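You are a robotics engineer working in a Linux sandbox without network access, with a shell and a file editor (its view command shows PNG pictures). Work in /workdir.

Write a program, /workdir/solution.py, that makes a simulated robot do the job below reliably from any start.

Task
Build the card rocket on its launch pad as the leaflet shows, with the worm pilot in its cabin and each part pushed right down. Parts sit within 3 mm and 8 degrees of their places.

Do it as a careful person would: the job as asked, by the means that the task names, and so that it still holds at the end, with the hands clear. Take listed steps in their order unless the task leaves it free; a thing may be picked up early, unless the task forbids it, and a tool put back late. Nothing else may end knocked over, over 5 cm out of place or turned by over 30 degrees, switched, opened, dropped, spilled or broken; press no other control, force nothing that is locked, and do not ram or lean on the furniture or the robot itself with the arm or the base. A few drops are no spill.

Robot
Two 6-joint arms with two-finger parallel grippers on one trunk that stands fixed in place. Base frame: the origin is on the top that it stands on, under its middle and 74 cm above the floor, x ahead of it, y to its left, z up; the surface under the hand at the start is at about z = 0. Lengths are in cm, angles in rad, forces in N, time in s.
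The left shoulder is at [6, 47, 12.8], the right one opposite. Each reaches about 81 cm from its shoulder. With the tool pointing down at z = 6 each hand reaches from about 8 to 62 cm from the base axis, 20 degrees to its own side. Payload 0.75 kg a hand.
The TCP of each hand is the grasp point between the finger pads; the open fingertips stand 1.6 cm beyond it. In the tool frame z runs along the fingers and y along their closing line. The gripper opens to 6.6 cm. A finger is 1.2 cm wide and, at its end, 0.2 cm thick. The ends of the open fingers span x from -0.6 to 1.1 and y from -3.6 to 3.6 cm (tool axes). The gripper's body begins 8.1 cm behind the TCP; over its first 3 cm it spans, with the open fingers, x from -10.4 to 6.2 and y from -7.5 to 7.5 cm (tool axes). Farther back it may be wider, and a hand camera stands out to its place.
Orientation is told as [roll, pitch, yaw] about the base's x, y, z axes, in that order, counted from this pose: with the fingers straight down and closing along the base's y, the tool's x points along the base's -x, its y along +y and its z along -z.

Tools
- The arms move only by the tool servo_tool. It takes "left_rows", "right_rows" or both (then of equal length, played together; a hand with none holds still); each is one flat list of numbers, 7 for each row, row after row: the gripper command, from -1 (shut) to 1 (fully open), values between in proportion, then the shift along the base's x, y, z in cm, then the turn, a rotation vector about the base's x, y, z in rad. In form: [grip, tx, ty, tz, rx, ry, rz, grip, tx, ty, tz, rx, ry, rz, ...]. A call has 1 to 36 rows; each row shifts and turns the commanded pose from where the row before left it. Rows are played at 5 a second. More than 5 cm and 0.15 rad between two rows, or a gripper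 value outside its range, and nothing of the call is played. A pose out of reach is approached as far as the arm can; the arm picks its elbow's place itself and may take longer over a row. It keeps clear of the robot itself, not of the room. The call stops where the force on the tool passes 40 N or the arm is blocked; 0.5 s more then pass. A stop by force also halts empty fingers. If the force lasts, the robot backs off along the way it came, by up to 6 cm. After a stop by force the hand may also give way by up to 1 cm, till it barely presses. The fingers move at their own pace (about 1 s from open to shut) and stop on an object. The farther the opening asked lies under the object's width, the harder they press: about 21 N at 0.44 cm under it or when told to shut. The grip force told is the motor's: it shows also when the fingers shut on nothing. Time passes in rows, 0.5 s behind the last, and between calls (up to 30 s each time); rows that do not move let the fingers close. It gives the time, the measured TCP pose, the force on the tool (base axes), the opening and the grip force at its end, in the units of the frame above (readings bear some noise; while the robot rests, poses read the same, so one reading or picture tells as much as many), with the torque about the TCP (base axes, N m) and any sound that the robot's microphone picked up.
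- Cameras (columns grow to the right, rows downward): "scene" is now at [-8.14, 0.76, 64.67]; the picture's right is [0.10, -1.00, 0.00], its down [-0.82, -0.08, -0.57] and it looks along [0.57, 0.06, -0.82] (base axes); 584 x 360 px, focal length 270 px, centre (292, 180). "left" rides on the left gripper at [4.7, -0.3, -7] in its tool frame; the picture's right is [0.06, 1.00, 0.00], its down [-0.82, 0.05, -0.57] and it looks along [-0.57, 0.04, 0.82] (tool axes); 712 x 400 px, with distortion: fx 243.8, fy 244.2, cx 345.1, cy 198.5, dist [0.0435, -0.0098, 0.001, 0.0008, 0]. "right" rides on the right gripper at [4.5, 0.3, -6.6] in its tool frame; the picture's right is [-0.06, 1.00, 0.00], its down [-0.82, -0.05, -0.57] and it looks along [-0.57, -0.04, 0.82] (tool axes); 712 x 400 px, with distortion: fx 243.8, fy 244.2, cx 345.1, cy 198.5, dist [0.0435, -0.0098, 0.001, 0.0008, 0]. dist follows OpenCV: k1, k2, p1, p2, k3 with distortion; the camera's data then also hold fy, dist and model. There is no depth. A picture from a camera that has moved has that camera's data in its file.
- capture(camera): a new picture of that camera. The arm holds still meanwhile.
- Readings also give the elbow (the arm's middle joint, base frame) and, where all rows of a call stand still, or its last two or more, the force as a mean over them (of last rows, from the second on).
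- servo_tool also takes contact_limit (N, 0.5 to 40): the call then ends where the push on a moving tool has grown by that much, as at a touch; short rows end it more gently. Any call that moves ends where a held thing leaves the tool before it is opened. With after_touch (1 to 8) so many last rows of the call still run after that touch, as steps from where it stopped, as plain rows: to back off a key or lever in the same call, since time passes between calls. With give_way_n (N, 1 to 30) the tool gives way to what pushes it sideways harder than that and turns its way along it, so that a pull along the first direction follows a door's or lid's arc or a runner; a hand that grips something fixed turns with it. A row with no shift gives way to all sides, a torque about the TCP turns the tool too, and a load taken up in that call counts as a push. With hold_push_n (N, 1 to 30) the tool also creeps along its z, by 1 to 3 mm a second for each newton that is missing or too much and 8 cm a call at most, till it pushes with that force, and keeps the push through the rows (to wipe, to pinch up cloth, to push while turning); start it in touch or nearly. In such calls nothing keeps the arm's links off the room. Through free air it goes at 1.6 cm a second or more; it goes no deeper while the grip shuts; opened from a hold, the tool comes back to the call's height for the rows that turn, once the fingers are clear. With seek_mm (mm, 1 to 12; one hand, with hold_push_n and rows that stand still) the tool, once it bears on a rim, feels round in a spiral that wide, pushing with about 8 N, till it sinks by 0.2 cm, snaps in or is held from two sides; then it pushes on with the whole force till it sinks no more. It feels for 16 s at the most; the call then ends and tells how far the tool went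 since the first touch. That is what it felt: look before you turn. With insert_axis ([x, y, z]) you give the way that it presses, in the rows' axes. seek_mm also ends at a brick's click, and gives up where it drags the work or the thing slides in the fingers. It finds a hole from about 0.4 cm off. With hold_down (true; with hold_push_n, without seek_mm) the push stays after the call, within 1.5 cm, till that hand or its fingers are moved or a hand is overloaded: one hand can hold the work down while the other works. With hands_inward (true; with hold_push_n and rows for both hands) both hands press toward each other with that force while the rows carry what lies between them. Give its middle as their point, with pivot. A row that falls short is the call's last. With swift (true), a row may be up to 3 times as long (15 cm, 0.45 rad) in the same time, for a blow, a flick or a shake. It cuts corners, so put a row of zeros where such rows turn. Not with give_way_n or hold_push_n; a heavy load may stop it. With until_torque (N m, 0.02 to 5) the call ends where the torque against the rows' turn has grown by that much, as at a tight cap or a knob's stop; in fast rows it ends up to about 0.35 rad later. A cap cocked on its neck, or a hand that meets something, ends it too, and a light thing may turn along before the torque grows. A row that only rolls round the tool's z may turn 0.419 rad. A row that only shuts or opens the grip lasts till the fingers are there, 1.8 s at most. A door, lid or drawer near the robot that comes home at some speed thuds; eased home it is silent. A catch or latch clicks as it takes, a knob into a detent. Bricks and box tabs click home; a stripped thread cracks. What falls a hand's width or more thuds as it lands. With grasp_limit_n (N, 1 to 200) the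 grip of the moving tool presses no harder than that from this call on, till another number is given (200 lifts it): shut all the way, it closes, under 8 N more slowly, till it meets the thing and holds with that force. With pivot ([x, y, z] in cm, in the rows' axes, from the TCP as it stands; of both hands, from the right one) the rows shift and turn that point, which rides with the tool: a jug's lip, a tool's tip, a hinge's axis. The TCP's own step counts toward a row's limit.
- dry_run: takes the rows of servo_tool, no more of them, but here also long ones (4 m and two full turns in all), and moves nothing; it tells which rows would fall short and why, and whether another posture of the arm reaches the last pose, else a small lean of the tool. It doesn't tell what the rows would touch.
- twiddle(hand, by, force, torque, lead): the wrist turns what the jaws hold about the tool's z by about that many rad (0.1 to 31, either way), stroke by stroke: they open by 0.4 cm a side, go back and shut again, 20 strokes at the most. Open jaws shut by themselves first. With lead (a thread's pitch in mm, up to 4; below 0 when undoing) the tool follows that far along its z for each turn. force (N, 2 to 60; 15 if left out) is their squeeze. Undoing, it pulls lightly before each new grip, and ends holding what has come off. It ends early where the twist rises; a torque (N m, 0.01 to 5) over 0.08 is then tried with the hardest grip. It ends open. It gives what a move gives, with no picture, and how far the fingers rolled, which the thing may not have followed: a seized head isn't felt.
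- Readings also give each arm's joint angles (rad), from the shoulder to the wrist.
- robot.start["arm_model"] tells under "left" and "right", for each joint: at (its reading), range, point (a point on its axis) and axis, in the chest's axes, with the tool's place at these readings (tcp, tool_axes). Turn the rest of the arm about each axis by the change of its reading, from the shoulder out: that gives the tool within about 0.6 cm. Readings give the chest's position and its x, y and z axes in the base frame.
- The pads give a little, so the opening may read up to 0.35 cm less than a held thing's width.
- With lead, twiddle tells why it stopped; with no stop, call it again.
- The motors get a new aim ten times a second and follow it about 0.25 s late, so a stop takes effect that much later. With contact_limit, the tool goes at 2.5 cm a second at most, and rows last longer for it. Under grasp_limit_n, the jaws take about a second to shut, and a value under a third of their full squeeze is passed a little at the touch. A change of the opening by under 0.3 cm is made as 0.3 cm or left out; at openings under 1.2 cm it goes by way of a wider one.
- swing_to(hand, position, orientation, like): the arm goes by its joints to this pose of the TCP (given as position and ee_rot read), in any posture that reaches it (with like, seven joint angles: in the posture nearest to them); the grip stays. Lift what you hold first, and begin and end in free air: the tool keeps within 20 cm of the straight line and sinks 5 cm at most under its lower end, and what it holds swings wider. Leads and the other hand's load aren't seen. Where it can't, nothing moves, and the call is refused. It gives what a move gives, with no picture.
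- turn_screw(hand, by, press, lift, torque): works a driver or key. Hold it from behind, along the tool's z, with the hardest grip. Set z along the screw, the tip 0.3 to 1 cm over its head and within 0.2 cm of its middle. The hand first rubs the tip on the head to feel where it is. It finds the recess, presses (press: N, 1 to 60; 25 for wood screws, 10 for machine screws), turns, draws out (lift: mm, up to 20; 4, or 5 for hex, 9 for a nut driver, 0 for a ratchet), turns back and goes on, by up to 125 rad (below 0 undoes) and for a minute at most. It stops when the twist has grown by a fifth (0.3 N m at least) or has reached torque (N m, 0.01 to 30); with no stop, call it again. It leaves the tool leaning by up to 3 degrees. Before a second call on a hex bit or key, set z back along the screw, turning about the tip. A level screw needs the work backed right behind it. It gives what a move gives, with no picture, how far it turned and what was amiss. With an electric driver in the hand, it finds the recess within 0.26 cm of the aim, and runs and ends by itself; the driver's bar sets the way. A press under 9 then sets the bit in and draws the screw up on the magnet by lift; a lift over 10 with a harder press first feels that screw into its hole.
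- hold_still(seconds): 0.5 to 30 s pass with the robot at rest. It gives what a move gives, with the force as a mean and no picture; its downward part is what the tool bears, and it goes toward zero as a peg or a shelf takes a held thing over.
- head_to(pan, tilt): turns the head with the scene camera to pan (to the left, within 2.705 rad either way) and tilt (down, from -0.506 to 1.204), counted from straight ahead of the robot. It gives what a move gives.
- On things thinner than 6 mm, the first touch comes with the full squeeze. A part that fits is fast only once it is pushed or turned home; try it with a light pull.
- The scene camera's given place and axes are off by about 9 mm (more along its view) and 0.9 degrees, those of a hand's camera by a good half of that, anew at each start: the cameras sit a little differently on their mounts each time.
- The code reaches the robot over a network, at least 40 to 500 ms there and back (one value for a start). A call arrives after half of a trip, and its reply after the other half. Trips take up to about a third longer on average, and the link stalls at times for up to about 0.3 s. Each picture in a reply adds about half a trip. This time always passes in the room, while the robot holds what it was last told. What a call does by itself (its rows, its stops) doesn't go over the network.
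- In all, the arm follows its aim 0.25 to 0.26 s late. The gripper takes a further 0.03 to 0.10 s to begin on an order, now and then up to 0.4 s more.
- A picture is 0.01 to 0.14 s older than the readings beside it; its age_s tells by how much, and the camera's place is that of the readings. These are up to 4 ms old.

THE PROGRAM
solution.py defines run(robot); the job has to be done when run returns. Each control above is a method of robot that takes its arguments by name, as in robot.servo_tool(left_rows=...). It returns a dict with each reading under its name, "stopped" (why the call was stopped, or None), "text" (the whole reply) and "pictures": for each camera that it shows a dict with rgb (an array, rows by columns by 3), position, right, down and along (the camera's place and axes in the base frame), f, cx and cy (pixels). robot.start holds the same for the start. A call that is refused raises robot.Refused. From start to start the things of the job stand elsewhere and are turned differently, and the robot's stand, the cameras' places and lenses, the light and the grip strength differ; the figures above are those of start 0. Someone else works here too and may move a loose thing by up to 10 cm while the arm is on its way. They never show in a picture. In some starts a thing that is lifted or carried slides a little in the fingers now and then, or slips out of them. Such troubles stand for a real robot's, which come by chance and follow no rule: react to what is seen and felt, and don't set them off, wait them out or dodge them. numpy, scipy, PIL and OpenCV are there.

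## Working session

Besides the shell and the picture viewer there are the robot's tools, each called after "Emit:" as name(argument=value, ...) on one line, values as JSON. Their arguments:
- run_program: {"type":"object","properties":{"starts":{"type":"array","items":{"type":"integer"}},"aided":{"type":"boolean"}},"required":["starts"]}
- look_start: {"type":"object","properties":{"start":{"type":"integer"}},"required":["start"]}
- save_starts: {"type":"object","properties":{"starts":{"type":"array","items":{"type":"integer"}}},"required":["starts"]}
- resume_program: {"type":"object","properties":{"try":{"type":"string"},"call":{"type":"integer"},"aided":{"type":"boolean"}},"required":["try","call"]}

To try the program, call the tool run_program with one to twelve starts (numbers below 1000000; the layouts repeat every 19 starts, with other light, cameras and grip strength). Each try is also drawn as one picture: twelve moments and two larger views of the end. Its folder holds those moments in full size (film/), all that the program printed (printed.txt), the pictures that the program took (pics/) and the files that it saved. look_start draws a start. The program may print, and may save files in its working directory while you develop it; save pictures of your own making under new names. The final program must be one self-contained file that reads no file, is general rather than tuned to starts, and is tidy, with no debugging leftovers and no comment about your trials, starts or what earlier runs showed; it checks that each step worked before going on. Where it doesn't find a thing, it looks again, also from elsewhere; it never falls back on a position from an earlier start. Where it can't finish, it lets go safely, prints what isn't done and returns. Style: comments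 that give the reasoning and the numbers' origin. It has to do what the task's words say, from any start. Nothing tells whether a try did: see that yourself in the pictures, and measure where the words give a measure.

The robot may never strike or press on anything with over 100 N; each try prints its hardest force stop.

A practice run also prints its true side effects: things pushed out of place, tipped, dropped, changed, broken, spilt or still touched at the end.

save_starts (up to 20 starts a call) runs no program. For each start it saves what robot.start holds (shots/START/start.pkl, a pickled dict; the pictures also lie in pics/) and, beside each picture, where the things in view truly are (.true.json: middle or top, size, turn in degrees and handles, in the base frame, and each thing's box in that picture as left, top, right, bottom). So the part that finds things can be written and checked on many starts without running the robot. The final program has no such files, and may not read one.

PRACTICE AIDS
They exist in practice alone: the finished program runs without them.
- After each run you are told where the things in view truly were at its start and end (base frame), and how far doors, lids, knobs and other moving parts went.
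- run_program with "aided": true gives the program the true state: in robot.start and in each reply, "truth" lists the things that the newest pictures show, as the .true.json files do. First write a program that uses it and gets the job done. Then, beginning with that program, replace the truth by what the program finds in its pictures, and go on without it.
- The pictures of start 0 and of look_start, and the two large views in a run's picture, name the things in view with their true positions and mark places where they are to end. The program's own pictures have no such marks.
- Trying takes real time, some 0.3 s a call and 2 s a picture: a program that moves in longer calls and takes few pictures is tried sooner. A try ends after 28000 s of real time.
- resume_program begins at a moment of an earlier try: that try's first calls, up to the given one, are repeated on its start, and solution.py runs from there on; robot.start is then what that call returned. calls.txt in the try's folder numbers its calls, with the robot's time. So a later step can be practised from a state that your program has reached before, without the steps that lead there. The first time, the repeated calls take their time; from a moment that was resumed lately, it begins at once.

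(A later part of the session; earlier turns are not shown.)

```bash
cd /workdir/dev; cat p3_parts.py
```

```text
# ---------------------------------------------------------------- the kit
# All sizes were measured on close pictures of the parts. Each thing's origin is the middle of
# its underside, with z up as it stands in the rocket.

MAT_TOP, PAD_HEIGHT = 0.9, 3.0
MAT_HALF = np.array([26.5, 23.0])       # the board's x points from the card racks to the leaflet
RACKS = [pose(at=[-21.0, y, 0]) for y in (8.0, -8.0)]
LEAFLET = pose(turn(math.radians(27) * Y), [6.3, 0, MAT_TOP])   # an A3 sheet, leaning back


class Thing:
    """The pad or a part, with its pose as last seen (None while that is not known)."""

    def __init__(self, name, paint, faces, period, marks=(), features=()):
        self.name, self.paint = name, paint
        self.period = period            # it looks the same after this turn (0: after any)
        self.plain, self.shape = Shape(faces), Shape(faces + list(features), marks)
        self.marked = bool(marks or features)
        low, high = self.plain.points.min(0), self.plain.points.max(0)
        self.middle, self.half = (low + high) / 2, (high - low) / 2
        self.round = paint != WOOD and abs(self.half[0] - self.half[1]) < 0.1
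        self.pose = None

    def solid(self, T=None):
        return (self.pose if T is None else T) @ pose(at=self.middle), self.half, self.round

    @property
    def centre(self):
        return apply(self.pose, self.middle)

    def attitudes(self, base_yaw):
        """The ways in which it can rest."""
        def round_z(tilt, count, span=2 * math.pi):
            return [turn((base_yaw + span * k / count) * Z) @ turn(tilt * X) for k in range(count)]
        if self.paint == WOOD:
            return round_z(0, 9, self.period)
        if not self.round:
            return round_z(0, 12, math.pi) + round_z(math.pi / 2, 24)
        # Upright, leaning over the mat's edge, lying (the cone with its tip down), upside down.
        lying = math.radians(108 if self.paint == RED else 90)
        return (round_z(0, 1) + round_z(0.3, 6) + round_z(lying, 18)
                + round_z(math.pi, int(self.paint in (BLUE, GREY))))


class Part(Thing):
    """A part of the rocket. Heights are above its underside unless they say otherwise.

    seat: its underside above the pad's top when it is right down
    yaw: its turn on the pad
    touch: how far above its seat it first meets the rocket
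    pinch, width: where the fingertips take it, and how thick it is there
    """

    def __init__(self, *args, seat, yaw, touch, pinch, width, **details):
        super().__init__(*args, **details)
        self.seat = pose(turn(yaw * Z), [0, 0, PAD_HEIGHT + seat])
        self.touch, self.pinch, self.width = touch, pinch, width


def make_pad():
    h, s, w, c = 7.5, 5.87, 0.175, 0.335        # half its side; slot: end, wall, chamfer
    top, low = PAD_HEIGHT, PAD_HEIGHT - 0.16
    quarter = [([(c, c, top), (s, c, top), (h, h, top), (c, s, top)], WOOD),
               ([(s, c, top), (s, -c, top), (h, -h, top), (h, h, top)], WOOD),
               ([(h, -h, 0), (h, h, 0), (h, h, top), (h, -h, top)], WOOD),
               ([(0, 0, 0), (h, h, 0), (h, -h, 0)], WOOD),
               ([(w, w, low), (s, w, low), (s, c, top), (c, c, top)], WOOD),
               ([(c, -c, top), (s, -c, top), (s, -w, low), (w, -w, low)], WOOD),
               ([(s, -c, top), (s, c, top), (s, w, low), (s, -w, low)], SLOT),
               ([(0, 0, low), (w, -w, low), (s, -w, low), (s, w, low), (w, w, low)], SLOT)]
    faces = [face for k in range(4) for face in carried(quarter, pose(turn(k * math.pi / 2 * Z)))]
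    return Thing("launch pad", WOOD, faces, math.pi / 2)


def card_faces(paint, notch_up):
    rim = [(5.6, 0), (5.8, 0.2), (5.8, 1.8), (4.4, 3.5), (2.8, 4.8)]
    n = 0.17                                    # half the notch's width
    if notch_up:
        half, low, high = [(n, 0)] + rim + [(0.37, 4.8), (n, 4.5), (n, 2.4)], 0, 2.4
    else:
        half, low, high = [(0.37, 0)] + rim + [(n, 4.8), (n, 2.4), (n, 0.3)], 2.4, 4.8
    web = [(-n, low), (n, low), (n, high), (-n, high)]
    return plate([half, [(-x, z) for x, z in half[::-1]], web], 0.3, paint)


def make_parts():
    """The parts in the leaflet's order."""
    R, r, plug = 2.4, 2.09, 2.06                # the tubes outside and inside; the spigots
    tube = lathe([(R, 0), (R, 4.6), (R, 5.4), (R, 7.2), (r, 7.2), (r, 0), (R, 0)],
                 [BLUE, WHITE, BLUE, BLUE, BLUE, BLUE])
    slit = on_tube([(-0.37, 0), (-0.17, 0.3), (-0.17, 3), (0.17, 3), (0.17, 0.3), (0.37, 0)], R)
    deck = lathe([(0, 0), (plug - 0.2, 0), (plug, 0.3), (plug, 1.4), (2.6, 1.4), (2.6, 2.4),
                  (plug, 2.4), (plug, 3.2), (plug - 0.2, 3.5), (1.25, 3.5), (1.08, 3.35),
                  (1.08, 2.0), (0, 2.0)], GREY)
    worm = lathe([(0, 0), (0.87, 0), (1.03, 0.17), (1.03, 1.3), (0.84, 1.5), (0.98, 2.0),
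                  (1.01, 2.25), (0.96, 2.55), (0.7, 2.95)] + arc(1.1, 3.9, -0.7, math.pi / 2, 9),
                 GREEN, 24)
    eye = lathe(arc(0.32, 0, -math.pi / 2, math.pi / 2, 7), WHITE, 12)
    eyes = [face for y in (-0.4, 0.4) for face in carried(eye, pose(at=[0.82, y, 4.2]))]
    cabin = lathe([(R, 0), (R, 6.4), (r, 6.4), (r, 0), (R, 0)], WHITE)
    side = [(0, 4.7), (0.55, 4.7), (0.85, 4.4), (0.85, 2.0), (0.55, 1.7), (0, 1.7)]
    window = on_tube(side + [(-y, z) for y, z in side[-2::-1]], R)
    cone = lathe([(0, 0), (plug - 0.2, 0), (plug, 0.3), (plug, 1.2), (R, 1.2), (R, 2.4),
                  (2.08, 3.4), (1.62, 4.5), (0.92, 5.5), (0.33, 6.35), (0, 6.6)], RED)
    quarter = math.pi / 2
    return [
        Part("red fin card", RED, card_faces(RED, True), math.pi,
             seat=-1.8, yaw=0, touch=1.8, pinch=3.5, width=0.3),
        Part("orange fin card", ORANGE, card_faces(ORANGE, False), math.pi,
             seat=-1.8, yaw=quarter, touch=4.8, pinch=3.9, width=0.3),
        Part("slit tube", BLUE, tube, quarter, marks=quartered(slit, BLUE, ANY),
             seat=0.0, yaw=0, touch=3.0, pinch=5.2, width=4.8),
        Part("cabin deck", GREY, deck, 0,
             seat=5.8, yaw=0, touch=1.4, pinch=2.0, width=5.2),
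        Part("worm pilot", GREEN, worm, 2 * math.pi, features=eyes,
             seat=7.8, yaw=quarter, touch=1.5, pinch=2.5, width=2.0),
        Part("cabin tube", WHITE, cabin, quarter, marks=quartered(window, WHITE, ANY),
             seat=8.2, yaw=0, touch=1.1, pinch=5.4, width=4.8),
        Part("nose cone", RED, cone, 0,
             seat=13.4, yaw=0, touch=1.2, pinch=2.1, width=4.8)]


MAT_SHAPE = Shape(block(np.r_[-MAT_HALF, 0], np.r_[MAT_HALF, MAT_TOP], MAT))
FITTINGS = Shape(
    [face for T in RACKS
     for face in carried(block([-0.85, -5.5, MAT_TOP], [0.85, 5.5, 2.3], WOOD), T)]
    + carried(block([1, -21, 0], [1.3, 21, 29.7], WHITE), LEAFLET))

# One finger in tool axes, as it stands when shut: its tapering end, and all of it with its root.
FINGER_END = [(-3.0, -1.88, 1.63, 0.45, 2.25), (1.58, -0.24, 0.75, 0.0, 0.14)]
WHOLE_FINGER = [(-8.0, -2.8, 2.6, 0.2, 3.6), (-4.5, -2.4, 2.4, 0.2, 3.2)] + FINGER_END
FINGER_ENDS, FINGERS = ([Shape(faces), Shape(mirrored(faces))]
                        for faces in (loft(FINGER_END, FINGER), loft(WHOLE_FINGER, FINGER)))
# The rest of the hand as boxes: the rail, the housing beside it, the camera and the wrist.
HAND_BOXES = [([-3, -7.5, -12], [3, 7.5, -8.1]), ([-10.4, -2.4, -14], [-3, 2.4, -8.1]),
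              ([3, -1.6, -10], [6.2, 1.6, -6.2]), ([-3.2, -3.2, -23], [3.2, 3.2, -12])]
HAND = Shape([face for box in HAND_BOXES for face in block(*box, FINGER)])

# How much it tells against an outline if a body's own colour goes on outside it.
OWN_COLOUR = np.zeros(len(PAINTS))
OWN_COLOUR[[WOOD, SLOT, MAT, RED, ORANGE, BLUE, GREEN]] = 0.85
OWN_COLOUR[[WHITE, GREY, FINGER]] = 0.3


def paint_likeness(rgb):
    """How well each pixel suits each paint (0 to 1), by colour ratios, which shade leaves alone."""
    def over(value, none, full):
        return np.clip((value - none) / (full - none), 0, 1)
    r, g, b = np.log(np.moveaxis(rgb, -1, 0) + 6)
    warm, yellow = r - g, g - b
    tint = np.hypot(warm, yellow)
    like = np.ones((len(PAINTS),) + r.shape, np.float32)
    like[WOOD] = over(warm, 0.02, 0.1) * over(warm, 0.5, 0.4) * over(yellow, 0.08, 0.18)
    like[SLOT] = over(g, 4.9, 4.3)
    like[MAT] = over(-warm, 0.1, 0.25) * over(yellow, 0.55, 0.4) * over(yellow, -0.1, 0.0)
    like[RED] = over(warm, 0.4, 0.65) * over(yellow, 0.45, 0.25)
    like[ORANGE] = over(warm, 0.25, 0.42) * over(yellow, 0.35, 0.6)
    like[BLUE] = over(b - r, 0.25, 0.55) * over(yellow, 0.05, -0.1)
    like[WHITE] = over(tint, 0.3, 0.18) * over(g, 3.9, 4.3)
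    like[GREY] = over(tint, 0.3, 0.18) * over(g, 5.1, 4.8)
    like[GREEN] = over(-warm, 0.25, 0.45) * over(yellow, 0.3, 0.5)
    like[FINGER] = over(g, 4.7, 4.3) * over(tint, 0.35, 0.2)
    return like
```

```bash
cd /workdir/dev; cat p4_view.py
```

```text
# ---------------------------------------------------------------- pictures

FIXED = np.zeros(6)


def loose(shift, tilt, yaw=None, rise=None):
    """How far (standard deviations) a fit may shift and turn something in its own axes."""
    return np.array([shift, shift, shift if rise is None else rise,
                     tilt, tilt, tilt if yaw is None else yaw], float)


class Body:
    """A shape at a pose. A fit may move it by `spread`, and moves it along with its carrier."""

    def __init__(self, shape, T, spread=FIXED, carrier=None):
        self.shape, self.pose, self.spread, self.carrier = shape, T, spread, carrier


class View(Body):
    """One picture with its lens, its camera's pose and each paint's likeness."""

    def __init__(self, picture, white=None):
        axes = np.column_stack([picture[k] for k in ("right", "down", "along")])
        super().__init__(None, pose(Rotation.from_matrix(axes).as_matrix(), picture["position"]))
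        self.fingers = []               # (shape, pose in the camera) of what rides with it
        self.rgb = np.asarray(picture["rgb"], np.float32)
        self.focal = np.array([picture["f"], picture.get("fy", picture["f"])], float)
        # The lens data count from the picture's corner, the arrays from the first pixel's middle.
        self.centre = np.array([picture["cx"], picture["cy"]], float) - 0.5
        self.dist = np.array(picture.get("dist", np.zeros(5)), float)
        self.size = np.array(self.rgb.shape[1::-1])
        self.white = self.find_white() if white is None else white
        self.likeness = paint_likeness(cv2.GaussianBlur(self.rgb, (0, 0), 0.7) / self.white)

    def find_white(self):
        """The camera's colour cast, from the table, wall and paper, which are bright and grey."""
        pixels = self.rgb[::3, ::3].reshape(-1, 3)
        top = pixels.max(1)
        pale = (top > 90) & (top < 245) & (pixels.min(1) > 0.65 * top)
        pale &= pixels[:, 0] > 0.9 * pixels[:, 1]
        if pale.sum() < 100:
            return np.ones(3, np.float32)
        return np.median(pixels[pale] / pixels[pale, 1:2], axis=0)

    def project(self, points):
        depth = np.maximum(points[..., 2], 1e-3)
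        x, y = points[..., 0] / depth, points[..., 1] / depth
        k1, k2, p1, p2, k3 = self.dist
        r2 = np.minimum(x * x + y * y, 3.5)     # the lens formula folds back beyond the corners
        gain = 1 + r2 * (k1 + r2 * (k2 + r2 * k3))
        return np.stack([x * gain + 2 * p1 * x * y + p2 * (r2 + 2 * x * x),
                         y * gain + 2 * p2 * x * y + p1 * (r2 + 2 * y * y)],
                        -1) * self.focal + self.centre

    def rays(self, pixels):
        flat = ((np.asarray(pixels, float) - self.centre) / self.focal).reshape(-1, 1, 2)
        flat = cv2.undistortPoints(flat, np.eye(3), self.dist).reshape(-1, 2)
        return np.column_stack([flat, np.ones(len(flat))])

    def holds(self, pixels, margin=3):
        return ((pixels > margin) & (pixels < self.size - 1 - margin)).all(-1)

    def colours(self, pixels):
        return cv2.remap(self.rgb, pixels.astype(np.float32), None, cv2.INTER_CUBIC,
                         borderMode=cv2.BORDER_REPLICATE)

    def suits(self, own, other, pixels):
        """How well pixels suit one side of an edge between two paints."""
        column, row = np.moveaxis(np.clip(np.rint(pixels), 0, self.size - 1).astype(int), -1, 0)
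        return np.where(own == NONE, 1 - OWN_COLOUR[other] * self.likeness[other, row, column],
                        self.likeness[own, row, column])


def cast(bodies, rays):
    """Depth and paint of the first face on each ray. Bodies: (shape, pose in the camera)."""
    depth, paint = np.full(len(rays), np.inf), np.full(len(rays), NONE)
    for shape, T in bodies:
        a, b, c = np.moveaxis(apply(T, shape.triangles), 1, 0)
        ab = np.cross(a, b)
        volume = (ab * c).sum(1)
        front = np.flatnonzero(volume < 0)
        a, b, c = a[front], b[front], c[front]
        u, v, w = rays @ ab[front].T, rays @ np.cross(b, c).T, rays @ np.cross(c, a).T
        ray, face = np.nonzero((u < 0) & (v < 0) & (w < 0))
        hit = volume[front[face]] / (u[ray, face] + v[ray, face] + w[ray, face])
        order = np.argsort(-hit)
        order = order[hit[order] < depth[ray[order]]]
        depth[ray[order]] = hit[order]
        paint[ray[order]] = shape.triangle_paints[front[face[order]]]
    return depth, paint


class Outline:
    """Points along the edges of one body that a view should show, with the paints beside them."""

    def __init__(self, view, shape, T, bodies, spacing=3.0):
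        lines, paints = shape.lines(inverse(T)[:3, 3])
        ends = apply(T, lines)
        pixels = np.minimum(np.linalg.norm(np.diff(view.project(ends), axis=1)[:, 0], axis=1), 600)
        total = np.r_[0, np.cumsum(pixels + 1e-6)]
        steps = np.arange(spacing / 2, total[-1], spacing)
        line = np.searchsorted(total, steps) - 1
        share = ((steps - total[line]) / (pixels[line] + 1e-6))[:, None]
        points = lines[line, 0] * (1 - share) + lines[line, 1] * share
        seen = apply(T, points)
        at = view.project(seen)
        along = unit(view.project(seen + 0.01 * unit(ends[line, 1] - ends[line, 0])) - at)
        across = np.column_stack([-along[:, 1], along[:, 0]])
        paints = paints[line]
        keep = np.flatnonzero(view.holds(at) & (seen[:, 2] > 1))
        if len(keep):
            rays = [seen[keep] / seen[keep, 2:]] + [
                view.rays(at[keep] + step * across[keep]) for step in (-1.8, 1.8)]
            depth, paint = cast(bodies, np.concatenate(rays))
            beside = paint.reshape(3, -1)[1:].T
            paints[keep] = np.where(paints[keep] < 0, beside, paints[keep])
            shown = depth[:len(keep)] > seen[keep, 2] - 0.08
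            if FINGER not in shape.triangle_paints:
                shown &= (beside != FINGER).all(1)
            keep = keep[shown & (paints[keep] != NONE).any(1)]
        self.view, self.points, self.at = view, points[keep], at[keep]
        self.along, self.across, self.paints = along[keep], across[keep], paints[keep]
        self.crease = self.paints[:, 0] == self.paints[:, 1]

    def strength(self, offsets):
        """How sharp and how well coloured an edge lies at offsets across each point.

        The offsets are half a pixel apart; the outermost four on each side get no answer.
        """
        spots = self.at[:, None] + offsets[:, None] * self.across[:, None]
        colours = sum(self.view.colours(spots + step * self.along[:, None])
                      for step in (-1.2, 0, 1.2)) / 3
        slope = np.linalg.norm(colours[:, 6:-2] - colours[:, 2:-6]
                               + colours[:, 5:-3] - colours[:, 3:-5], axis=2) / 3
        left, right = self.paints[:, :1], self.paints[:, 1:]
        return slope, (self.view.suits(left, right, spots[:, :-8])
                       * self.view.suits(right, left, spots[:, 8:]))

    def match(self, reach):
        """Find each point's edge within reach (pixels): its offset and a weight from 0 to 1."""
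        self.offset, self.weight = np.zeros((2, len(self.at)))
        if not len(self.at):
            return
        offsets = np.arange(-reach - 2.5, reach + 2.6, 0.5)
        slope, suits = self.strength(offsets)
        before, here, after = slope[:, :-2], slope[:, 1:-1], slope[:, 2:]
        offsets = offsets[5:-5]
        # Picture grain makes slopes of about 2 grey levels a pixel, true edges of 5 to 50.
        merit = ((here >= before) & (here > after)) * suits[:, 1:-1] * here ** 2 / (here ** 2 + 25)
        best = (np.arange(len(merit)),
                (merit * here ** 0.3 / (1 + (1.5 * offsets / reach) ** 2)).argmax(1))
        bend = np.minimum(before[best] - 2 * here[best] + after[best], -1e-6)
        self.offset = offsets[best[1]] + np.clip(0.25 * (before - after)[best] / bend, -0.25, 0.25)
        self.weight = merit[best] * np.where(self.crease, 0.5 * (reach <= 3), 1.0)

    def errors(self, T):
        moved = self.view.project(apply(T, self.points)) - self.at
        return (moved * self.across).sum(1) - self.offset


class Fit:
    """Least-squares fit of bodies and cameras, so that the bodies' edges fall on the pictures'.

    Edges are sought within each of the reaches (pixels) in turn. `hiding` only covers things.
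    """

    def __init__(self, views, bodies, hiding=(), reaches=(8, 5, 3, 2, 2), spacing=3.0):
        self.movable = [thing for thing in [*views, *bodies] if thing.spread.any()]
        self.spread = np.concatenate([thing.spread for thing in self.movable] + [[]])
        self.pairs = list(itertools.product(views, bodies))
        self.x = np.zeros(len(self.spread))     # in units of the spread
        for reach in reaches:
            self.outlines = []
            for view in views:
                seen = [(body.shape, self.in_view(view, body, self.x))
                        for body in [*bodies, *hiding]]
                self.outlines += [Outline(view, *own, seen + view.fingers, spacing)
                                  for own in seen[:len(bodies)]]
            for outline in self.outlines:
                outline.match(reach)
            if self.movable:
                self.improve(reach)

    def improve(self, reach):
        weight = np.concatenate([outline.weight for outline in self.outlines])
        error = self.errors(self.x)
        slopes = np.column_stack([(self.errors(self.x + step) - error) * 1e3 if spread
                                  else 0 * error for step, spread
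                                  in zip(1e-3 * np.eye(len(self.x)), self.spread)])
        step = np.zeros(len(self.x))
        for tolerance in np.geomspace(reach, max(reach / 4, 0.5), 6):
            # Neighbouring points err together, so each counts as if it were a pixel out.
            w = weight / (1 + ((error + slopes @ step) / tolerance) ** 2) ** 2
            w = w / max(1, reach / 3) ** 2
            self.normal = slopes.T @ (w[:, None] * slopes) + np.eye(len(step))
            step = -np.linalg.solve(self.normal, slopes.T @ (w * error) + self.x)
        self.x = self.x + step

    def pose(self, thing, x=None):
        x = self.x if x is None else x
        T = thing.pose
        if thing in self.movable:
            T = T @ nudge((x * self.spread)[6 * self.movable.index(thing):])
        if thing.carrier:
            T = self.pose(thing.carrier, x) @ inverse(thing.carrier.pose) @ T
        return T

    def in_view(self, view, body, x):
        return inverse(self.pose(view, x)) @ self.pose(body, x)

    def errors(self, x):
        return np.concatenate([outline.errors(self.in_view(*pair, x))
                               for outline, pair in zip(self.outlines, self.pairs)])

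    def hits(self, body, view=None):
        """For each point of a body's outline, whether an edge lies where the fit puts it."""
        return np.concatenate([
            ((outline.weight > 0.2) & (np.abs(outline.errors(self.in_view(*pair, self.x))) < 1))[
                ~outline.crease]
            for outline, pair in zip(self.outlines, self.pairs)
            if pair[1] is body and view in (None, pair[0])])

    def found(self, body, view=None):
        """The share of a body's outline that was found; a dozen points are too few to tell."""
        hits = self.hits(body, view)
        return hits.sum() / max(len(hits), 16)


def slide_over(view, shape, T, hiding, reach):
    """Slide a body across the view by up to `reach` (cm): its best pose and merit (0 to 1)."""
    to_camera = inverse(view.pose)
    T = to_camera @ T
    bodies = [(shape, T)] + [(body.shape, to_camera @ body.pose) for body in hiding]
    middle = apply(T, shape.points.mean(0))
    scale = view.focal[0] / max(middle[2], 1)   # pixels to the cm
    stride = max(1, round(reach * scale / 10))
    outline = Outline(view, shape, T, bodies + view.fingers, spacing=2.0 + stride)
    use = ~outline.crease
    if use.sum() < 8:
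        return view.pose @ T, 0.0
    at, across, paints = outline.at[use], outline.across[use], outline.paints[use]
    steps = stride * np.arange(-10, 11)
    shifts = np.stack(np.meshgrid(steps, steps), -1).reshape(-1, 2)
    sides = [at[:, None] + shifts + k * (1 + 0.7 * stride) * across[:, None] for k in (-1, 1)]
    contrast = ((view.colours(sides[0]) - view.colours(sides[1])) ** 2).sum(2)
    merit = contrast / (contrast + 15 ** 2)
    for k in (0, 1):
        merit = merit * view.suits(paints[:, k, None], paints[:, 1 - k, None], sides[k])
    merit = merit.mean(0)
    ray = view.rays(view.project(middle) + shifts[merit.argmax()])[0]
    return view.pose @ shifted(T, unit(ray) * length(middle) - middle), float(merit.max())
```

```bash
cd /workdir/dev; cat p5_arm.py p6_room.py
```

```text
# ---------------------------------------------------------------- arms

DOWN = np.diag([-1.0, 1.0, -1.0])       # tool axes at roll = pitch = yaw = 0
JOINTS = [0, 1, 3, 4, 5, 6]             # the third of the seven readings is a dummy
FULL_OPENING = 6.6
PINCH = np.array([0.25, 0.0, 1.2])      # the fingers toe in, so they bear here, near their tips
# The joints' springs (N m per rad), from the force that a command beyond a touch gives.
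STIFFNESS = np.array([70.0, 265.0, 227.0, 10.0, 37.0, 10.0])


class Trouble(Exception):
    """A step did not work."""


def tool_pose(at, yaw, lean, roll=0.0):
    """The tool pointing down, leant so that the fingers reach out along the yaw."""
    return pose(turn(yaw * Z) @ turn(-lean * Y) @ turn(roll * X) @ DOWN, at)


def between(A, B, share):
    g = gap(A, B) * share
    return pose(turn(g[3:]) @ A[:3, :3], A[:3, 3] + g[:3])


def box_points(low, high, step):
    """Points on the faces of a box, at most `step` apart."""
    axes = [np.linspace(a, b, math.ceil((b - a) / step) + 1) for a, b in zip(low, high)]
    points = np.array(list(itertools.product(*axes)))
    return points[((points == low) | (points == high)).any(1)]


def finger_points():
    corners = np.array([[(x, y, z) for x in (x0, (x0 + x1) / 2, x1) for y in (y0, y1)]
                        for z, x0, x1, y0, y1 in WHOLE_FINGER])
    return np.concatenate([np.linspace(a, b, 6).reshape(-1, 3)
                           for a, b in zip(corners, corners[1:])])


HAND_POINTS = np.concatenate([box_points(*box, 2.6) for box in HAND_BOXES])
FINGER_POINTS = finger_points()


def hand_points(opening):
    finger = FINGER_POINTS + opening / 2 * Y
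    return np.concatenate([finger, finger * [1, -1, 1], HAND_POINTS])


class Arm:
    """One arm. Its `joints` and poses are true ones: the readings plus calibrated offsets."""

    def __init__(self, robot, side):
        self.robot, self.side = robot, side
        start = robot.start
        model = start["arm_model"][side]
        chest = pose(np.array(start["chest axes"]).T, start["chest position"])
        self.rest = np.array(model["at"])[JOINTS]
        self.limits = np.array(model["range"])[JOINTS]
        self.axes = unit(np.array(model["axis"])[JOINTS]) @ chest[:3, :3].T
        self.points = apply(chest, np.array(model["point"])[JOINTS])
        self.rest_tool = chest @ pose(
            Rotation.from_matrix(np.array(model["tool_axes"]).T).as_matrix(), model["tcp"])
        self.shoulder = self.points[1]
        self.wrist = apply(inverse(self.rest_tool), self.points[4])     # in tool axes
        self.offsets, self.mount_error = np.zeros(6), np.zeros(6)
        self.trail = np.zeros(6)        # how far each joint stays behind its command (friction)
        self.lag = np.zeros(6)          # command minus reading
        self.grip = 1.0
        self.load = None                # the part that it holds, and that part's pose in the tool
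        self.hear(start)
        self.first_view = View(start["pictures"][side])
        self.given_mount = inverse(self.chain(self.read)[0]) @ self.first_view.pose

    def chain(self, joints):
        """The tool's pose, and the matrix that turns joint steps into its shift and turn."""
        R, shift, axes, points = np.eye(3), np.zeros(3), [], []
        for axis, point, angle in zip(self.axes, self.points, joints - self.rest):
            axes.append(R @ axis)
            points.append(R @ point + shift)
            R = R @ turn(axis * angle)
            shift = points[-1] - R @ point
        T = pose(R, shift) @ self.rest_tool
        return T, np.vstack([np.cross(axes, T[:3, 3] - np.array(points)).T, np.transpose(axes)])

    def solve(self, T, joints):
        """The joint angles near the given ones that put the tool at T, or None."""
        for _ in range(25):
            here, slopes = self.chain(joints)
            miss = gap(here, T)
            if length(miss[:3]) < 1e-3 and length(miss[3:]) < 1e-4:
                return joints
            step = np.linalg.lstsq(slopes, miss, rcond=None)[0]
            joints = joints + step * min(1, 0.5 / np.abs(step).max())
        return None

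    def azimuth(self, point):
        return heading(point - self.shoulder)

    def stretch(self, T):
        """Shoulder to wrist; the arm is straight at 60.6."""
        return length(apply(T, self.wrist) - self.shoulder)

    def posture(self, T, near=None):
        """Joint angles for a pose, well within reach and the joints' ranges, or None."""
        if not 16 < self.stretch(T) < 58.5:
            return None
        seed = near
        if near is None:
            swung = wrap(self.azimuth(apply(T, self.wrist)) - self.azimuth(self.points[4]))
            seed = np.array([self.rest[0] + swung * self.axes[0, 2], 0.0, 1.5, 0.0, 1.4, 0.0])
            seed[5] = -gap(self.chain(seed)[0], T)[3:] @ T[:3, 2]
        joints = self.solve(T, seed)
        if joints is None:
            return None
        if near is None:
            if joints[4] < 0:
                joints = joints * [1, 1, 1, 1, -1, 1] + [0, 0, 0, math.pi, 0, math.pi]
            joints = wrap(joints)
        # The wrist's two rolls line up, and lose control, where its pitch is zero.
        inside = np.minimum(joints - self.limits[:, 0], self.limits[:, 1] - joints).min() > 0.1
        return joints if inside and joints[4] > 0.25 else None

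    def hear(self, reply):
        def reading(name):
            return np.array(reply[f"{self.side}_{name}"], float)
        T = pose(Rotation.from_euler("xyz", reading("ee_rot")).as_matrix() @ DOWN,
                 reading("position"))
        # Angles read in steps of 0.1 degree (0.0005 rad rms), the position in steps of 0.1 mm.
        joints = reading("joint angles")[JOINTS]
        here, slopes = self.chain(joints)
        sureness = np.repeat([0.1, 1.0], 3)
        self.read = joints + np.linalg.lstsq(
            np.vstack([slopes * sureness[:, None], np.eye(6)]),
            np.r_[gap(here, T) * sureness, np.zeros(6)], rcond=None)[0]
        self.opening, self.force = float(reading("opening")), reading("wrist_force")

    @property
    def joints(self):
        return self.read + self.offsets

    @property
    def tool(self):
        return self.chain(self.joints)[0]

    @property
    def mount(self):
        return self.given_mount @ nudge(self.mount_error)

    def fingers(self, T, shapes=FINGERS):
        return [(shape, T @ pose(at=side * self.opening / 2 * Y))
                for shape, side in zip(shapes, (1, -1))]

    def look(self):
        """A picture from the hand's camera, with the readings and the tool's pose that go with it."""
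        view = View(self.robot.capture(camera=self.side)["pictures"][self.side],
                    self.first_view.white)
        view.read = self.solve(view.pose @ inverse(self.given_mount), self.read)
        view.tool = self.chain(view.read + self.offsets)[0]
        view.pose = view.tool @ self.mount
        view.fingers = self.fingers(inverse(self.mount))
        return view

    def play(self, commands, **options):
        """Send the command through true joint positions."""
        commands = [q - self.offsets for q in commands]
        poses = [self.chain(q)[0] for q in [self.read + self.lag] + commands]
        rows = []
        for A, B in zip(poses, poses[1:]):
            step = gap(A, B)
            count = math.ceil(max(length(step[:3]) / 4.9, length(step[3:]) / 0.148, 1))
            rows += [[float(self.grip)] + (step / count).tolist()] * count
        for first in range(0, len(rows), 36):
            flat = [value for row in rows[first:first + 36] for value in row]
            reply = self.robot.servo_tool(**{f"{self.side}_rows": flat}, **options)
            self.hear(reply)
            if reply["stopped"] or "out of reach" in reply["text"]:
                self.lag = np.zeros(6)  # the robot has taken its command back to where it is
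                raise Trouble(f"the {self.side} arm stopped: {reply['stopped'] or 'out of reach'}")
        self.lag = commands[-1] - self.read

    def follow(self, path):
        """Go through joint positions, leading each joint by its trail."""
        # Lag beyond the trail is no friction: the robot's command has drifted from our sum.
        self.lag = lead = np.clip(self.lag, -self.trail, self.trail)
        commands = []
        for before, q in zip([self.joints] + path, path):
            step = q - before
            lead = lead + (np.sign(step) * self.trail - lead) * np.minimum(np.abs(step) / 0.001, 1)
            commands.append(q + lead)
        self.play(commands)

    def sweep(self, stops):
        """Joint positions on straight lines between stops, about 3 cm of the tool's way apart."""
        path = []
        for a, b in zip(stops, stops[1:]):
            count = math.ceil(max(np.abs((b - a) / [0.06, 0.06, 0.08, 0.12, 0.12, 0.13]).max(), 1))
            path += list(np.linspace(a, b, count + 1)[1:]) + [b]    # a pause keeps the corner
        return path[:-1]

    def move(self, goal, pace=1.5):
        """Take the tool along a straight line, by `pace` cm a row."""
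        start, path = self.tool, [self.joints]
        step = gap(start, goal)
        count = math.ceil(max(length(step[:3]) / pace, length(step[3:]) / 0.08, 1))
        for k in range(1, count + 1):
            path.append(self.solve(between(start, goal, k / count), path[-1]))
            if path[-1] is None:
                raise Trouble(f"the {self.side} arm cannot reach that far")
        self.follow(path[1:])

    def settle(self, goal, within, point=PINCH):
        """Correct until a point of the tool is at its goal; returns what is left."""
        for _ in range(5):
            here = self.tool
            miss = apply(goal, point) - apply(here, point)
            # The wrist's joints jerk by 0.007 rad, so smaller turns are better left alone.
            aligned = length(gap(here, goal)[3:]) < 0.015
            if aligned and length(miss * [1, 1, 0.4]) < within:
                break
            self.move(shifted(here, miss) if aligned else goal, 0.5)
        return miss

    def measure_trail(self):
        """Swing all joints a little both ways: their lags differ by twice the trail."""
        middle, lags = self.joints, []
        swing_by = np.array([0.03, -0.04, -0.04, 0.05, 0.05, 0.05])     # upward first
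        for a, b in ((0, 1.2), (1.2, 0), (0, 1.2), (1.2, 0)):
            self.play(list(middle + np.outer(np.linspace(a, b, 5)[1:], swing_by)))
            lags.append(self.lag * np.sign(swing_by) * np.sign(b - a))
        self.trail = np.clip(np.mean(lags, axis=0), 0.001, 0.03)
        self.lag = -self.trail * np.sign(swing_by)

    def set_opening(self, width, **options):
        self.grip = np.clip(2 * width / FULL_OPENING - 1, -1, 1)
        self.play([self.joints + self.lag] * 3, **options)


# ---------------------------------------------------------------- the room

def box(T, low, high):
    """A solid: the pose of its middle, its half sizes, and whether it is round about its z."""
    low, high = np.array(low, float), np.array(high, float)
    return T @ pose(at=(low + high) / 2), (high - low) / 2, False


def clearance(points, solids):
    """The least distance from points to solids (below zero inside them)."""
    least = np.inf
    for T, half, is_round in solids:
        p = np.abs((points - T[:3, 3]) @ T[:3, :3])
        beyond = (np.column_stack([np.hypot(p[:, 0], p[:, 1]), p[:, 2]]) - half[1:] if is_round
                  else p - half)
        outside = np.sqrt((np.maximum(beyond, 0) ** 2).sum(1))
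        least = min(least, (outside + np.minimum(beyond.max(1), 0)).min())
    return least


class Room:
    """What is known of the table, and moving the arms without touching any of it."""

    def __init__(self, robot):
        self.robot = robot
        self.arms = [Arm(robot, side) for side in ("left", "right")]
        self.board = None               # the pose of the board: its mat, racks and leaflet
        self.pad, self.parts = make_pad(), make_parts()
        self.built = []                 # the parts that sit on the pad

    def other(self, arm):
        return self.arms[arm is self.arms[0]]

    def things(self, without=()):
        """The pad and the parts, as far as they are known and not in a hand."""
        held = [arm.load[0] for arm in self.arms if arm.load]
        return [thing for thing in [self.pad] + self.parts
                if thing.pose is not None and thing not in held and thing not in without]

    def solids(self, without=()):
        table = box(pose(), [-200, -200, -10], [200, 200, 0])
        head_pole = pose(at=[-2, 0, 30]), np.array([6.5, 6.5, 30.0]), True
        solids = [table, head_pole] + [thing.solid() for thing in self.things(without)]
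        if self.board is not None:
            solids += [box(self.board, np.r_[-MAT_HALF, 0], np.r_[MAT_HALF, MAT_TOP]),
                       box(self.board @ LEAFLET, [0, -21, 0], [8, 21, 29.7])]
            solids += [box(self.board @ T, [-0.85, -5.5, 0], [0.85, 5.5, 2.3]) for T in RACKS]
        return solids

    def with_other_hand(self, arm, solids):
        tool = self.other(arm).tool
        return solids + [box(tool, *corners) for corners in
                         HAND_BOXES + [([-2.5, -6.5, -8], [2.5, 6.5, -2]),
                                       ([-1.5, -5, -2], [1.5, 5, 1.6])]]

    def floor(self, points, under=None):
        """The height of what a thing at these places stands on."""
        height = MAT_TOP * (np.abs(apply(inverse(self.board), points)[..., :2]) < MAT_HALF).all(-1)
        if under is not self.pad and self.pad.pose is not None:
            on_pad = np.abs(apply(inverse(self.pad.pose), points)[..., :2]) < self.pad.half[:2]
            height = np.where(on_pad.all(-1), MAT_TOP + PAD_HEIGHT, height)
        return height

    def route(self, arm, goal):
        """Joint positions on a free way to a posture, or None."""
        points = hand_points(arm.opening)
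        if arm.load:
            part, held = arm.load
            points = np.concatenate([points, apply(held, part.plain.points[::3])])
        solids = self.with_other_hand(arm, self.solids())

        def room_at(joints):
            return clearance(apply(arm.chain(joints)[0], points), solids)
        start, park = arm.joints, self.parked(arm)
        # Two centimetres cover the arm's sag and the corners that it cuts.
        needed = min(2.0, room_at(start) - 0.2, room_at(goal) - 0.2)
        lift = np.eye(6)[1]             # turning the shoulder back raises the whole arm
        ways = [[]] + [[start - a * lift] + middle + [goal - a * lift]
                       for middle in ([], [park]) for a in (0.1, 0.2, 0.35, 0.5)]
        for way in ways:
            path = arm.sweep([start] + way + [goal])
            if all(room_at(q) > needed for q in path):
                return path
        return None

    def go(self, arm, joints):
        path = None if joints is None else self.route(arm, joints)
        if path is None:
            raise Trouble(f"no free way for the {arm.side} arm")
        arm.follow(path)

    @staticmethod
    def parked(arm):
        """High up beside the board, out of the head camera's and the other arm's way."""
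        at = arm.shoulder * [1, 0.7, 0] + [20, 0, 24]
        return arm.posture(tool_pose(at, arm.azimuth(at), 0.1))

    def park(self, arm):
        joints = self.parked(arm)
        if np.abs(joints - arm.joints).max() > 0.1:
            self.go(arm, joints)

    def viewpoint(self, arm, target, distance, yaw, lean, roll=0.0):
        """A free posture from which the arm's camera sees a point, or None."""
        T = tool_pose([0, 0, 0], yaw, lean, roll)
        # The fingers leave the picture free up to 0.45 rad from the tool's z; aim at the middle.
        sight = arm.mount[:3, 3] + distance * np.array([-math.sin(0.25), 0, math.cos(0.25)])
        T = shifted(T, target - apply(T, sight))
        free = clearance(apply(T, hand_points(FULL_OPENING)),
                         self.with_other_hand(arm, self.solids()))
        return arm.posture(T) if free > 2.0 else None
```

```bash
cd /workdir/dev; cat p7_see.py e6.py rec.py kit.py lg.py mk.sh
```

```text
# ---------------------------------------------------------------- finding things

class Survey(Room):
    """Calibrates the arms and cameras on the pad, and finds the things."""

    def __init__(self, robot):
        super().__init__(robot)
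        self.head_error = np.zeros(6)

    def look_round(self):
        view = View(self.robot.capture(camera="scene")["pictures"]["scene"])
        view.pose = view.pose @ nudge(self.head_error)
        return view

    def bodies(self, without=()):
        """All that is known and can hide something."""
        return [Body(FITTINGS, self.board)] + [Body(thing.plain, thing.pose)
                                               for thing in self.things(without)]

    def find_board(self, view):
        """The mat is the largest green patch. The leaflet hides its far edge."""
        green = cv2.morphologyEx((view.likeness[MAT] > 0.5).astype(np.uint8), cv2.MORPH_CLOSE,
                                 np.ones((3, 3)))
        count, labels, stats, _ = cv2.connectedComponentsWithStats(green)
        if count < 2:
            raise Trouble("the board is not in sight")
        pixels = np.argwhere(labels == 1 + stats[1:, cv2.CC_STAT_AREA].argmax())[:, ::-1]
        rays, eye = view.rays(pixels) @ view.pose[:3, :3].T, view.pose[:3, 3]
        points = eye + rays * (MAT_TOP - eye[2]) / rays[:, 2:]
        yaw = wrap(math.radians(cv2.minAreaRect(points[:, :2].astype(np.float32))[2]), math.pi / 2)
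        low, high = np.percentile(points @ turn(yaw * Z), [0.5, 99.5], axis=0)
        T = pose(turn(yaw * Z)) @ pose(at=[low[0] + MAT_HALF[0], (low[1] + high[1]) / 2, 0])
        mat = Body(MAT_SHAPE, T, loose(2.0, 0, yaw=0.05, rise=0))
        fit = Fit([view], [mat], [Body(FITTINGS, T, carrier=mat)], reaches=(8, 6, 5, 4))
        self.board = fit.pose(mat)

    def likely_spots(self, thing, view):
        """The places on the table where the view shows most of a thing's colour."""
        like = view.likeness[thing.paint]
        if thing.paint in (WHITE, GREY):    # so is the table: they must stand out from it too
            around = cv2.medianBlur(view.rgb.astype(np.uint8), 51)
            like = like * np.clip(np.abs(view.rgb - around).mean(2) / 25, 0, 1)
        grid = np.stack(np.meshgrid(np.arange(-10, 62.0), np.arange(-45, 46.0), 0), -1)[:, :, 0]
        grid[..., 2] = self.floor(grid, thing) + min(thing.half[2], 2.4)
        seen = apply(inverse(view.pose), grid)
        heat = cv2.remap(cv2.GaussianBlur(like, (0, 0), 1.5), view.project(seen).astype(np.float32),
                         None, cv2.INTER_LINEAR) * (seen[..., 2] > 5)
        # The leaflet's drawings have the parts' colours, and the head's pole is grey.
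        x, y = np.abs(apply(inverse(self.board), grid)[..., :2] - [MAT_HALF[0] + 6.3, 0]).T
        heat[((x < MAT_HALF[0] - 2) & (y < 25)).T] = 0
        heat[(grid[..., 0] < 5) & (np.abs(grid[..., 1]) < 6)] = 0
        heat = cv2.GaussianBlur(heat, (0, 0), 0.5 * thing.half[0])
        peaks = (heat == cv2.dilate(heat, np.ones((7, 7)))) & (heat > max(0.04, 0.3 * heat.max()))
        return grid[peaks][np.argsort(-heat[peaks])][:5]

    def stood(self, thing, R, ray_from, ray_to):
        """The pose at which a thing so turned rests with its middle on a ray."""
        rise = -((thing.plain.points - thing.middle) @ R[2]).min()
        centre = ray_to
        for _ in range(2):
            share = (self.floor(centre, thing) + rise - ray_from[2]) / (ray_to[2] - ray_from[2])
            centre = ray_from + share * (ray_to - ray_from)
        return pose(R, centre - R @ thing.middle)

    def refit(self, thing, T, views, hiding, reaches=(8, 5, 3, 2, 2)):
        """Fit a thing that rests near a pose: its pose and the share of its outline found."""
        if thing is self.pad:
            spread = loose(1.0, 0.02, yaw=0.1, rise=0.4)
        else:
            spread = loose(0.5, 0.15, yaw=0 if thing.round else 0.1)
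        body = Body(thing.plain, T, spread)
        fit = Fit(views, [body], hiding, reaches, spacing=2.0)
        return fit.pose(body), fit.found(body)

    def search(self, thing, view, spots=None):
        """Try each way of resting at each likely spot: the best pose and its share found."""
        hiding, eye, tries = self.bodies([thing]), view.pose[:3, 3], []
        for spot in self.likely_spots(thing, view) if spots is None else spots:
            for R in thing.attitudes(heading(self.board[:, 0])):
                T, merit = slide_over(view, thing.plain, self.stood(thing, R, eye, spot), hiding, 3)
                tries.append((merit, self.stood(thing, R, eye, apply(T, thing.middle))))
        tries.sort(key=lambda entry: -entry[0])
        reach = 0.5 * view.focal[0] / length(apply(tries[0][1], thing.middle) - eye) if tries else 0
        fits = [self.refit(thing, T, [view], hiding, (round(2 + reach), 3, 2, 2))
                for _, T in tries[:6]]
        return max(fits, key=lambda entry: entry[1], default=(None, 0.0))

    def fit_fingers(self, arm):
        """Where the camera sits on the hand, from the fingers: it is off by up to 2 cm."""
        view, best = arm.first_view, (0.0, None)
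        bodies = [Body(*finger) for finger in arm.fingers(pose(), FINGER_ENDS)]
        view.spread = loose(0.4, 0.01, rise=0.8)
        for along in (-1.6, -0.8, 0, 0.8, 1.6):
            view.pose = arm.given_mount @ pose(at=along * Z)
            fit = Fit([view], bodies, reaches=(16, 12, 8, 5, 3, 2))
            best = max(best, (np.mean([fit.found(body) for body in bodies]), fit.pose(view),
                              np.linalg.cholesky(fit.normal).T / view.spread),
                       key=lambda entry: entry[0])
        LOG('fingers', arm.side, best[0], gap(pose(), inverse(arm.given_mount) @ best[1]))
        if best[0] < 0.4:
            return np.zeros(6), np.diag(1 / view.spread)
        return gap(pose(), inverse(arm.given_mount) @ best[1]), best[2]

    def sight_pad(self, arm):
        """The pad's pose in a new picture of an arm's camera, or None."""
        view = arm.look()
        hiding = self.bodies([self.pad])
        tries = [slide_over(view, self.pad.plain, turned(self.pad.pose, a * Z), hiding, 3)
                 for a in (-0.08, -0.04, 0, 0.04, 0.08)]
        body = Body(self.pad.plain, max(tries, key=lambda entry: entry[1])[0], loose(1.0, 0.05))
        fit = Fit([view], [body], hiding, reaches=(12, 8, 5, 3, 2, 2))
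        LOG('sight', arm.side, fit.found(body), len(fit.hits(body)), gap(self.pad.pose, fit.pose(body)))
        if fit.found(body) < 0.65:
            return None
        return arm, view.read, inverse(view.pose) @ fit.pose(body)

    def adjust(self, sightings, mounts):
        """The joint offsets, camera mounts and pad pose that explain all sightings best."""
        yaw = heading(self.pad.pose[:, 0])

        def misses(x):
            for arm, values in zip(self.arms, x[3:].reshape(2, 12)):
                arm.offsets, arm.mount_error = values[:6].copy(), values[6:].copy()
            self.pad.pose = pose(turn((yaw + x[2]) * Z), [x[0], x[1], MAT_TOP])
            return np.array([gap(arm.chain(read + arm.offsets)[0] @ arm.mount @ seen, self.pad.pose)
                             for arm, read, seen in sightings])

        def residuals(x):
            # Sightings repeat to about 0.7 mm and 0.004 rad; offsets are a few degrees at most.
            return np.concatenate(
                [(misses(x) / np.repeat([0.07, 0.004], 3)).ravel()]
                + [np.r_[arm.offsets / 0.04, 0.5 * sureness @ (arm.mount_error - mount)]
                   for arm, (mount, sureness) in zip(self.arms, mounts)])
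        x = np.concatenate([self.pad.pose[:2, 3], [0]]
                           + [np.r_[arm.offsets, arm.mount_error] for arm in self.arms])
        return misses(least_squares(residuals, x, loss="soft_l1", x_scale="jac", max_nfev=12).x)

    def calibrate(self):
        """The joints read off by fixed angles. Views of the pad from all round tell them."""
        mounts = [self.fit_fingers(arm) for arm in self.arms]
        for arm, (mount, _) in zip(self.arms, mounts):
            arm.mount_error = mount
        sightings = []
        for arm in self.arms:
            for distance, yaw, lean, roll in [
                    (30, 0, 0.4, 0), (24, 0.7, 0.3, 0.25), (28, 0.3, 0.85, -0.1),
                    (22, -0.3, 0.7, 0.3), (24, -0.8, 0.3, -0.25), (21, 0, 0.1, 0),
                    (34, 0.1, 0.6, -0.35)]:
                top = apply(self.pad.pose, PAD_HEIGHT * Z)
                postures = (self.viewpoint(arm, top, distance + more, arm.azimuth(top) + yaw,
                                           lean + tilt, roll)
                            for tilt in (0, 0.15, 0.3) for more in (0, 3))
                joints = next((q for q in postures if q is not None), None)
                if joints is None:
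                    continue
                self.go(arm, joints)
                if not arm.trail.any():
                    arm.measure_trail()
                    LOG('trail', arm.trail * 1000)
                sighting = self.sight_pad(arm)
                if sighting:
                    sightings.append(sighting)
                    misses = self.adjust(sightings, mounts)
            self.park(arm)
        LOG('calib', len(sightings), np.abs(misses).max(0), misses.std(0))
        for arm in self.arms:
            LOG(arm.side, np.degrees(arm.offsets), arm.mount_error)


def run(robot):
    robot=Rec(robot)
    try:
        S=Survey(robot)
        for arm in S.arms: S.park(arm)
        v=S.look_round(); S.find_board(v); LOG('board',S.board[:3,3],math.degrees(heading(S.board[:,0])))
        S.pad.pose,f=S.search(S.pad,v); LOG('pad',S.pad.pose[:3,3],f)
        for p in S.parts:
            p.pose,f=S.search(p,v); LOG(p.name,f,None if p.pose is None else p.centre)
        S.calibrate(); LOG('pad',S.pad.pose[:3,3],robot.truth['launch pad'])
        v=S.look_round()
        for name,t in list(robot.truth.items()):
            if name.startswith(('rocket','launch')): continue
            c=np.array(t['centre']); arm=min(S.arms,key=lambda a:length(a.shoulder-c)); S.park(S.other(arm))
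            for d,y,l in ((22,0.5,0.15),(17,-0.5,0.6)):
                q=S.viewpoint(arm,c,d,arm.azimuth(c)+y,l)
                if q is None: LOG('no view',name); continue
                S.go(arm,q); arm.look()
        for arm in S.arms: S.park(arm)
    except Exception:
        import traceback; LOG(traceback.format_exc())
    finally: robot.save()
_OUT=[]
def LOG(*a):
    import sys,time
    np.set_printoptions(precision=3,suppress=True,linewidth=220)
    a=[round(float(v),3) if isinstance(v,(float,np.floating)) else v for v in a]
    if _OUT: print('[%d]'%len(_OUT[1].log),*a,file=_OUT[0],flush=True)
    else: print(*a)
class Rec:
    "development only: keeps every call and reply"
    def __init__(s,robot):
        s._r=robot; s.start=robot.start; s.Refused=robot.Refused; s.log=[('start',{},s._slim(robot.start))]; s.truth={}
        s._note_truth(robot.start); _OUT[:]=[open('out.txt','w'),s]
    def _note_truth(s,r):
        for t in r.get('truth',[]): s.truth[t['name']+(str(int(t['centre'][1]<s.mid(r))) if t['name']=='fin card' else '')]=t
    def mid(s,r): return 0
    def _slim(s,r):
        r=dict(r); r['pictures']={k:{kk:(cv2.imencode('.png',np.ascontiguousarray(vv))[1] if kk=='rgb' else vv) for kk,vv in v.items()} for k,v in r.get('pictures',{}).items()}
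        return r
    def __getattr__(s,n):
        f=getattr(s._r,n)
        def g(**kw):
            r=f(**kw); s.log.append((n,kw,s._slim(r))); s._note_truth(r); return r
        return g
    def save(s):
        import pickle
        pickle.dump(s.log,open('log.pkl','wb'))
import sys,glob,json,pickle,time; sys.path.insert(0,'/workdir/dev')
from lg import load
for f in sorted(glob.glob('/workdir/dev/p[0-9]_*.py'))+['/workdir/dev/rec.py']: exec(compile(open(f).read(),f,'exec'))
np.set_printoptions(precision=3,suppress=True,linewidth=200)
def draw(view,outlines,k=3,box=None,pad=25,gamma=0.8,text=None):
    pts=np.concatenate([o.at for o in outlines]+[np.zeros((0,2))])
    if box is None and len(pts):
        lo=np.maximum(pts.min(0)-pad,0).astype(int); hi=np.minimum(pts.max(0)+pad,view.size).astype(int)
    elif box is None: lo,hi=np.zeros(2,int),view.size; k=0.5
    else: lo,hi=np.array(box[:2]),np.array(box[2:])
    im=(255*(view.rgb[lo[1]:hi[1],lo[0]:hi[0],::-1]/255)**gamma).astype(np.uint8)
    im=cv2.resize(im,None,fx=k,fy=k,interpolation=cv2.INTER_CUBIC)
    for o in outlines:
        w=getattr(o,'weight',np.ones(len(o.at))); off=getattr(o,'offset',np.zeros(len(o.at)))
        for p,ww,oo,c in zip(o.at,w,off,o.crease):
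            q=((p-lo+0.5)*k-0.5)
            col=((255,255,0) if c else (0,255,0)) if ww>0.2*(0.5 if c else 1) and abs(oo)<1 else (255,0,255)
            cv2.circle(im,tuple(np.rint(q*16).astype(int)),14,col,-1,cv2.LINE_AA,4)
    im=(im[::-1,::-1] if view.size[0]>600 else im).copy()
    if text: cv2.putText(im,text,(2,11),0,.4,(0,0,0),3); cv2.putText(im,text,(2,11),0,.4,(0,255,255),1)
    return im
def sheet(ims,name='/workdir/v/a.png',W=1500):
    rows=[];cur=[];w=0
    for im in ims:
        if cur and w+im.shape[1]>W: rows.append(cur);cur=[];w=0
        cur.append(im);w+=im.shape[1]
    rows.append(cur)
    W=max(sum(i.shape[1] for i in r) for r in rows)
    out=[]
    for r in rows:
        h=max(i.shape[0] for i in r); a=np.zeros((h,W,3),np.uint8); x=0
        for i in r: a[:i.shape[0],x:x+i.shape[1]]=i; x+=i.shape[1]
        out.append(a)
    cv2.imwrite(name,np.vstack(out))
def truth_of(r):
    T={}
    for t in r['truth']: T.setdefault(t['name'],[]).append(t)
    return T
class Replay:
    "plays a log back to the program: same calls in the same order"
    class Refused(Exception): pass
    def __init__(s,log): s.log=[e for e in log if e[0]!='note']; s.start=log[0][2]; s.i=0
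    def __getattr__(s,n):
        def g(**kw):
            s.i+=1
            if s.i>=len(s.log) or s.log[s.i][0]!=n: raise EOFError('log ends or differs at %d'%s.i)
            return s.log[s.i][2]
        return g
import pickle,cv2,numpy as np,glob
def load(run):
    f=glob.glob(f'/workdir/runs/{run}*/**/log.pkl',recursive=True)[0]
    log=pickle.load(open(f,'rb'))
    for n,kw,r in log:
        if r:
            for p in r['pictures'].values(): p['rgb']=cv2.imdecode(p['rgb'],1)
    return log
#!/bin/bash
# mk.sh experiment.py : pieces + recorder + experiment -> solution.py
cd /workdir/dev; cat p[0-9]_*.py rec.py "$@" > ../solution.py; python3 -c "import ast;ast.parse(open('../solution.py').read())"
```

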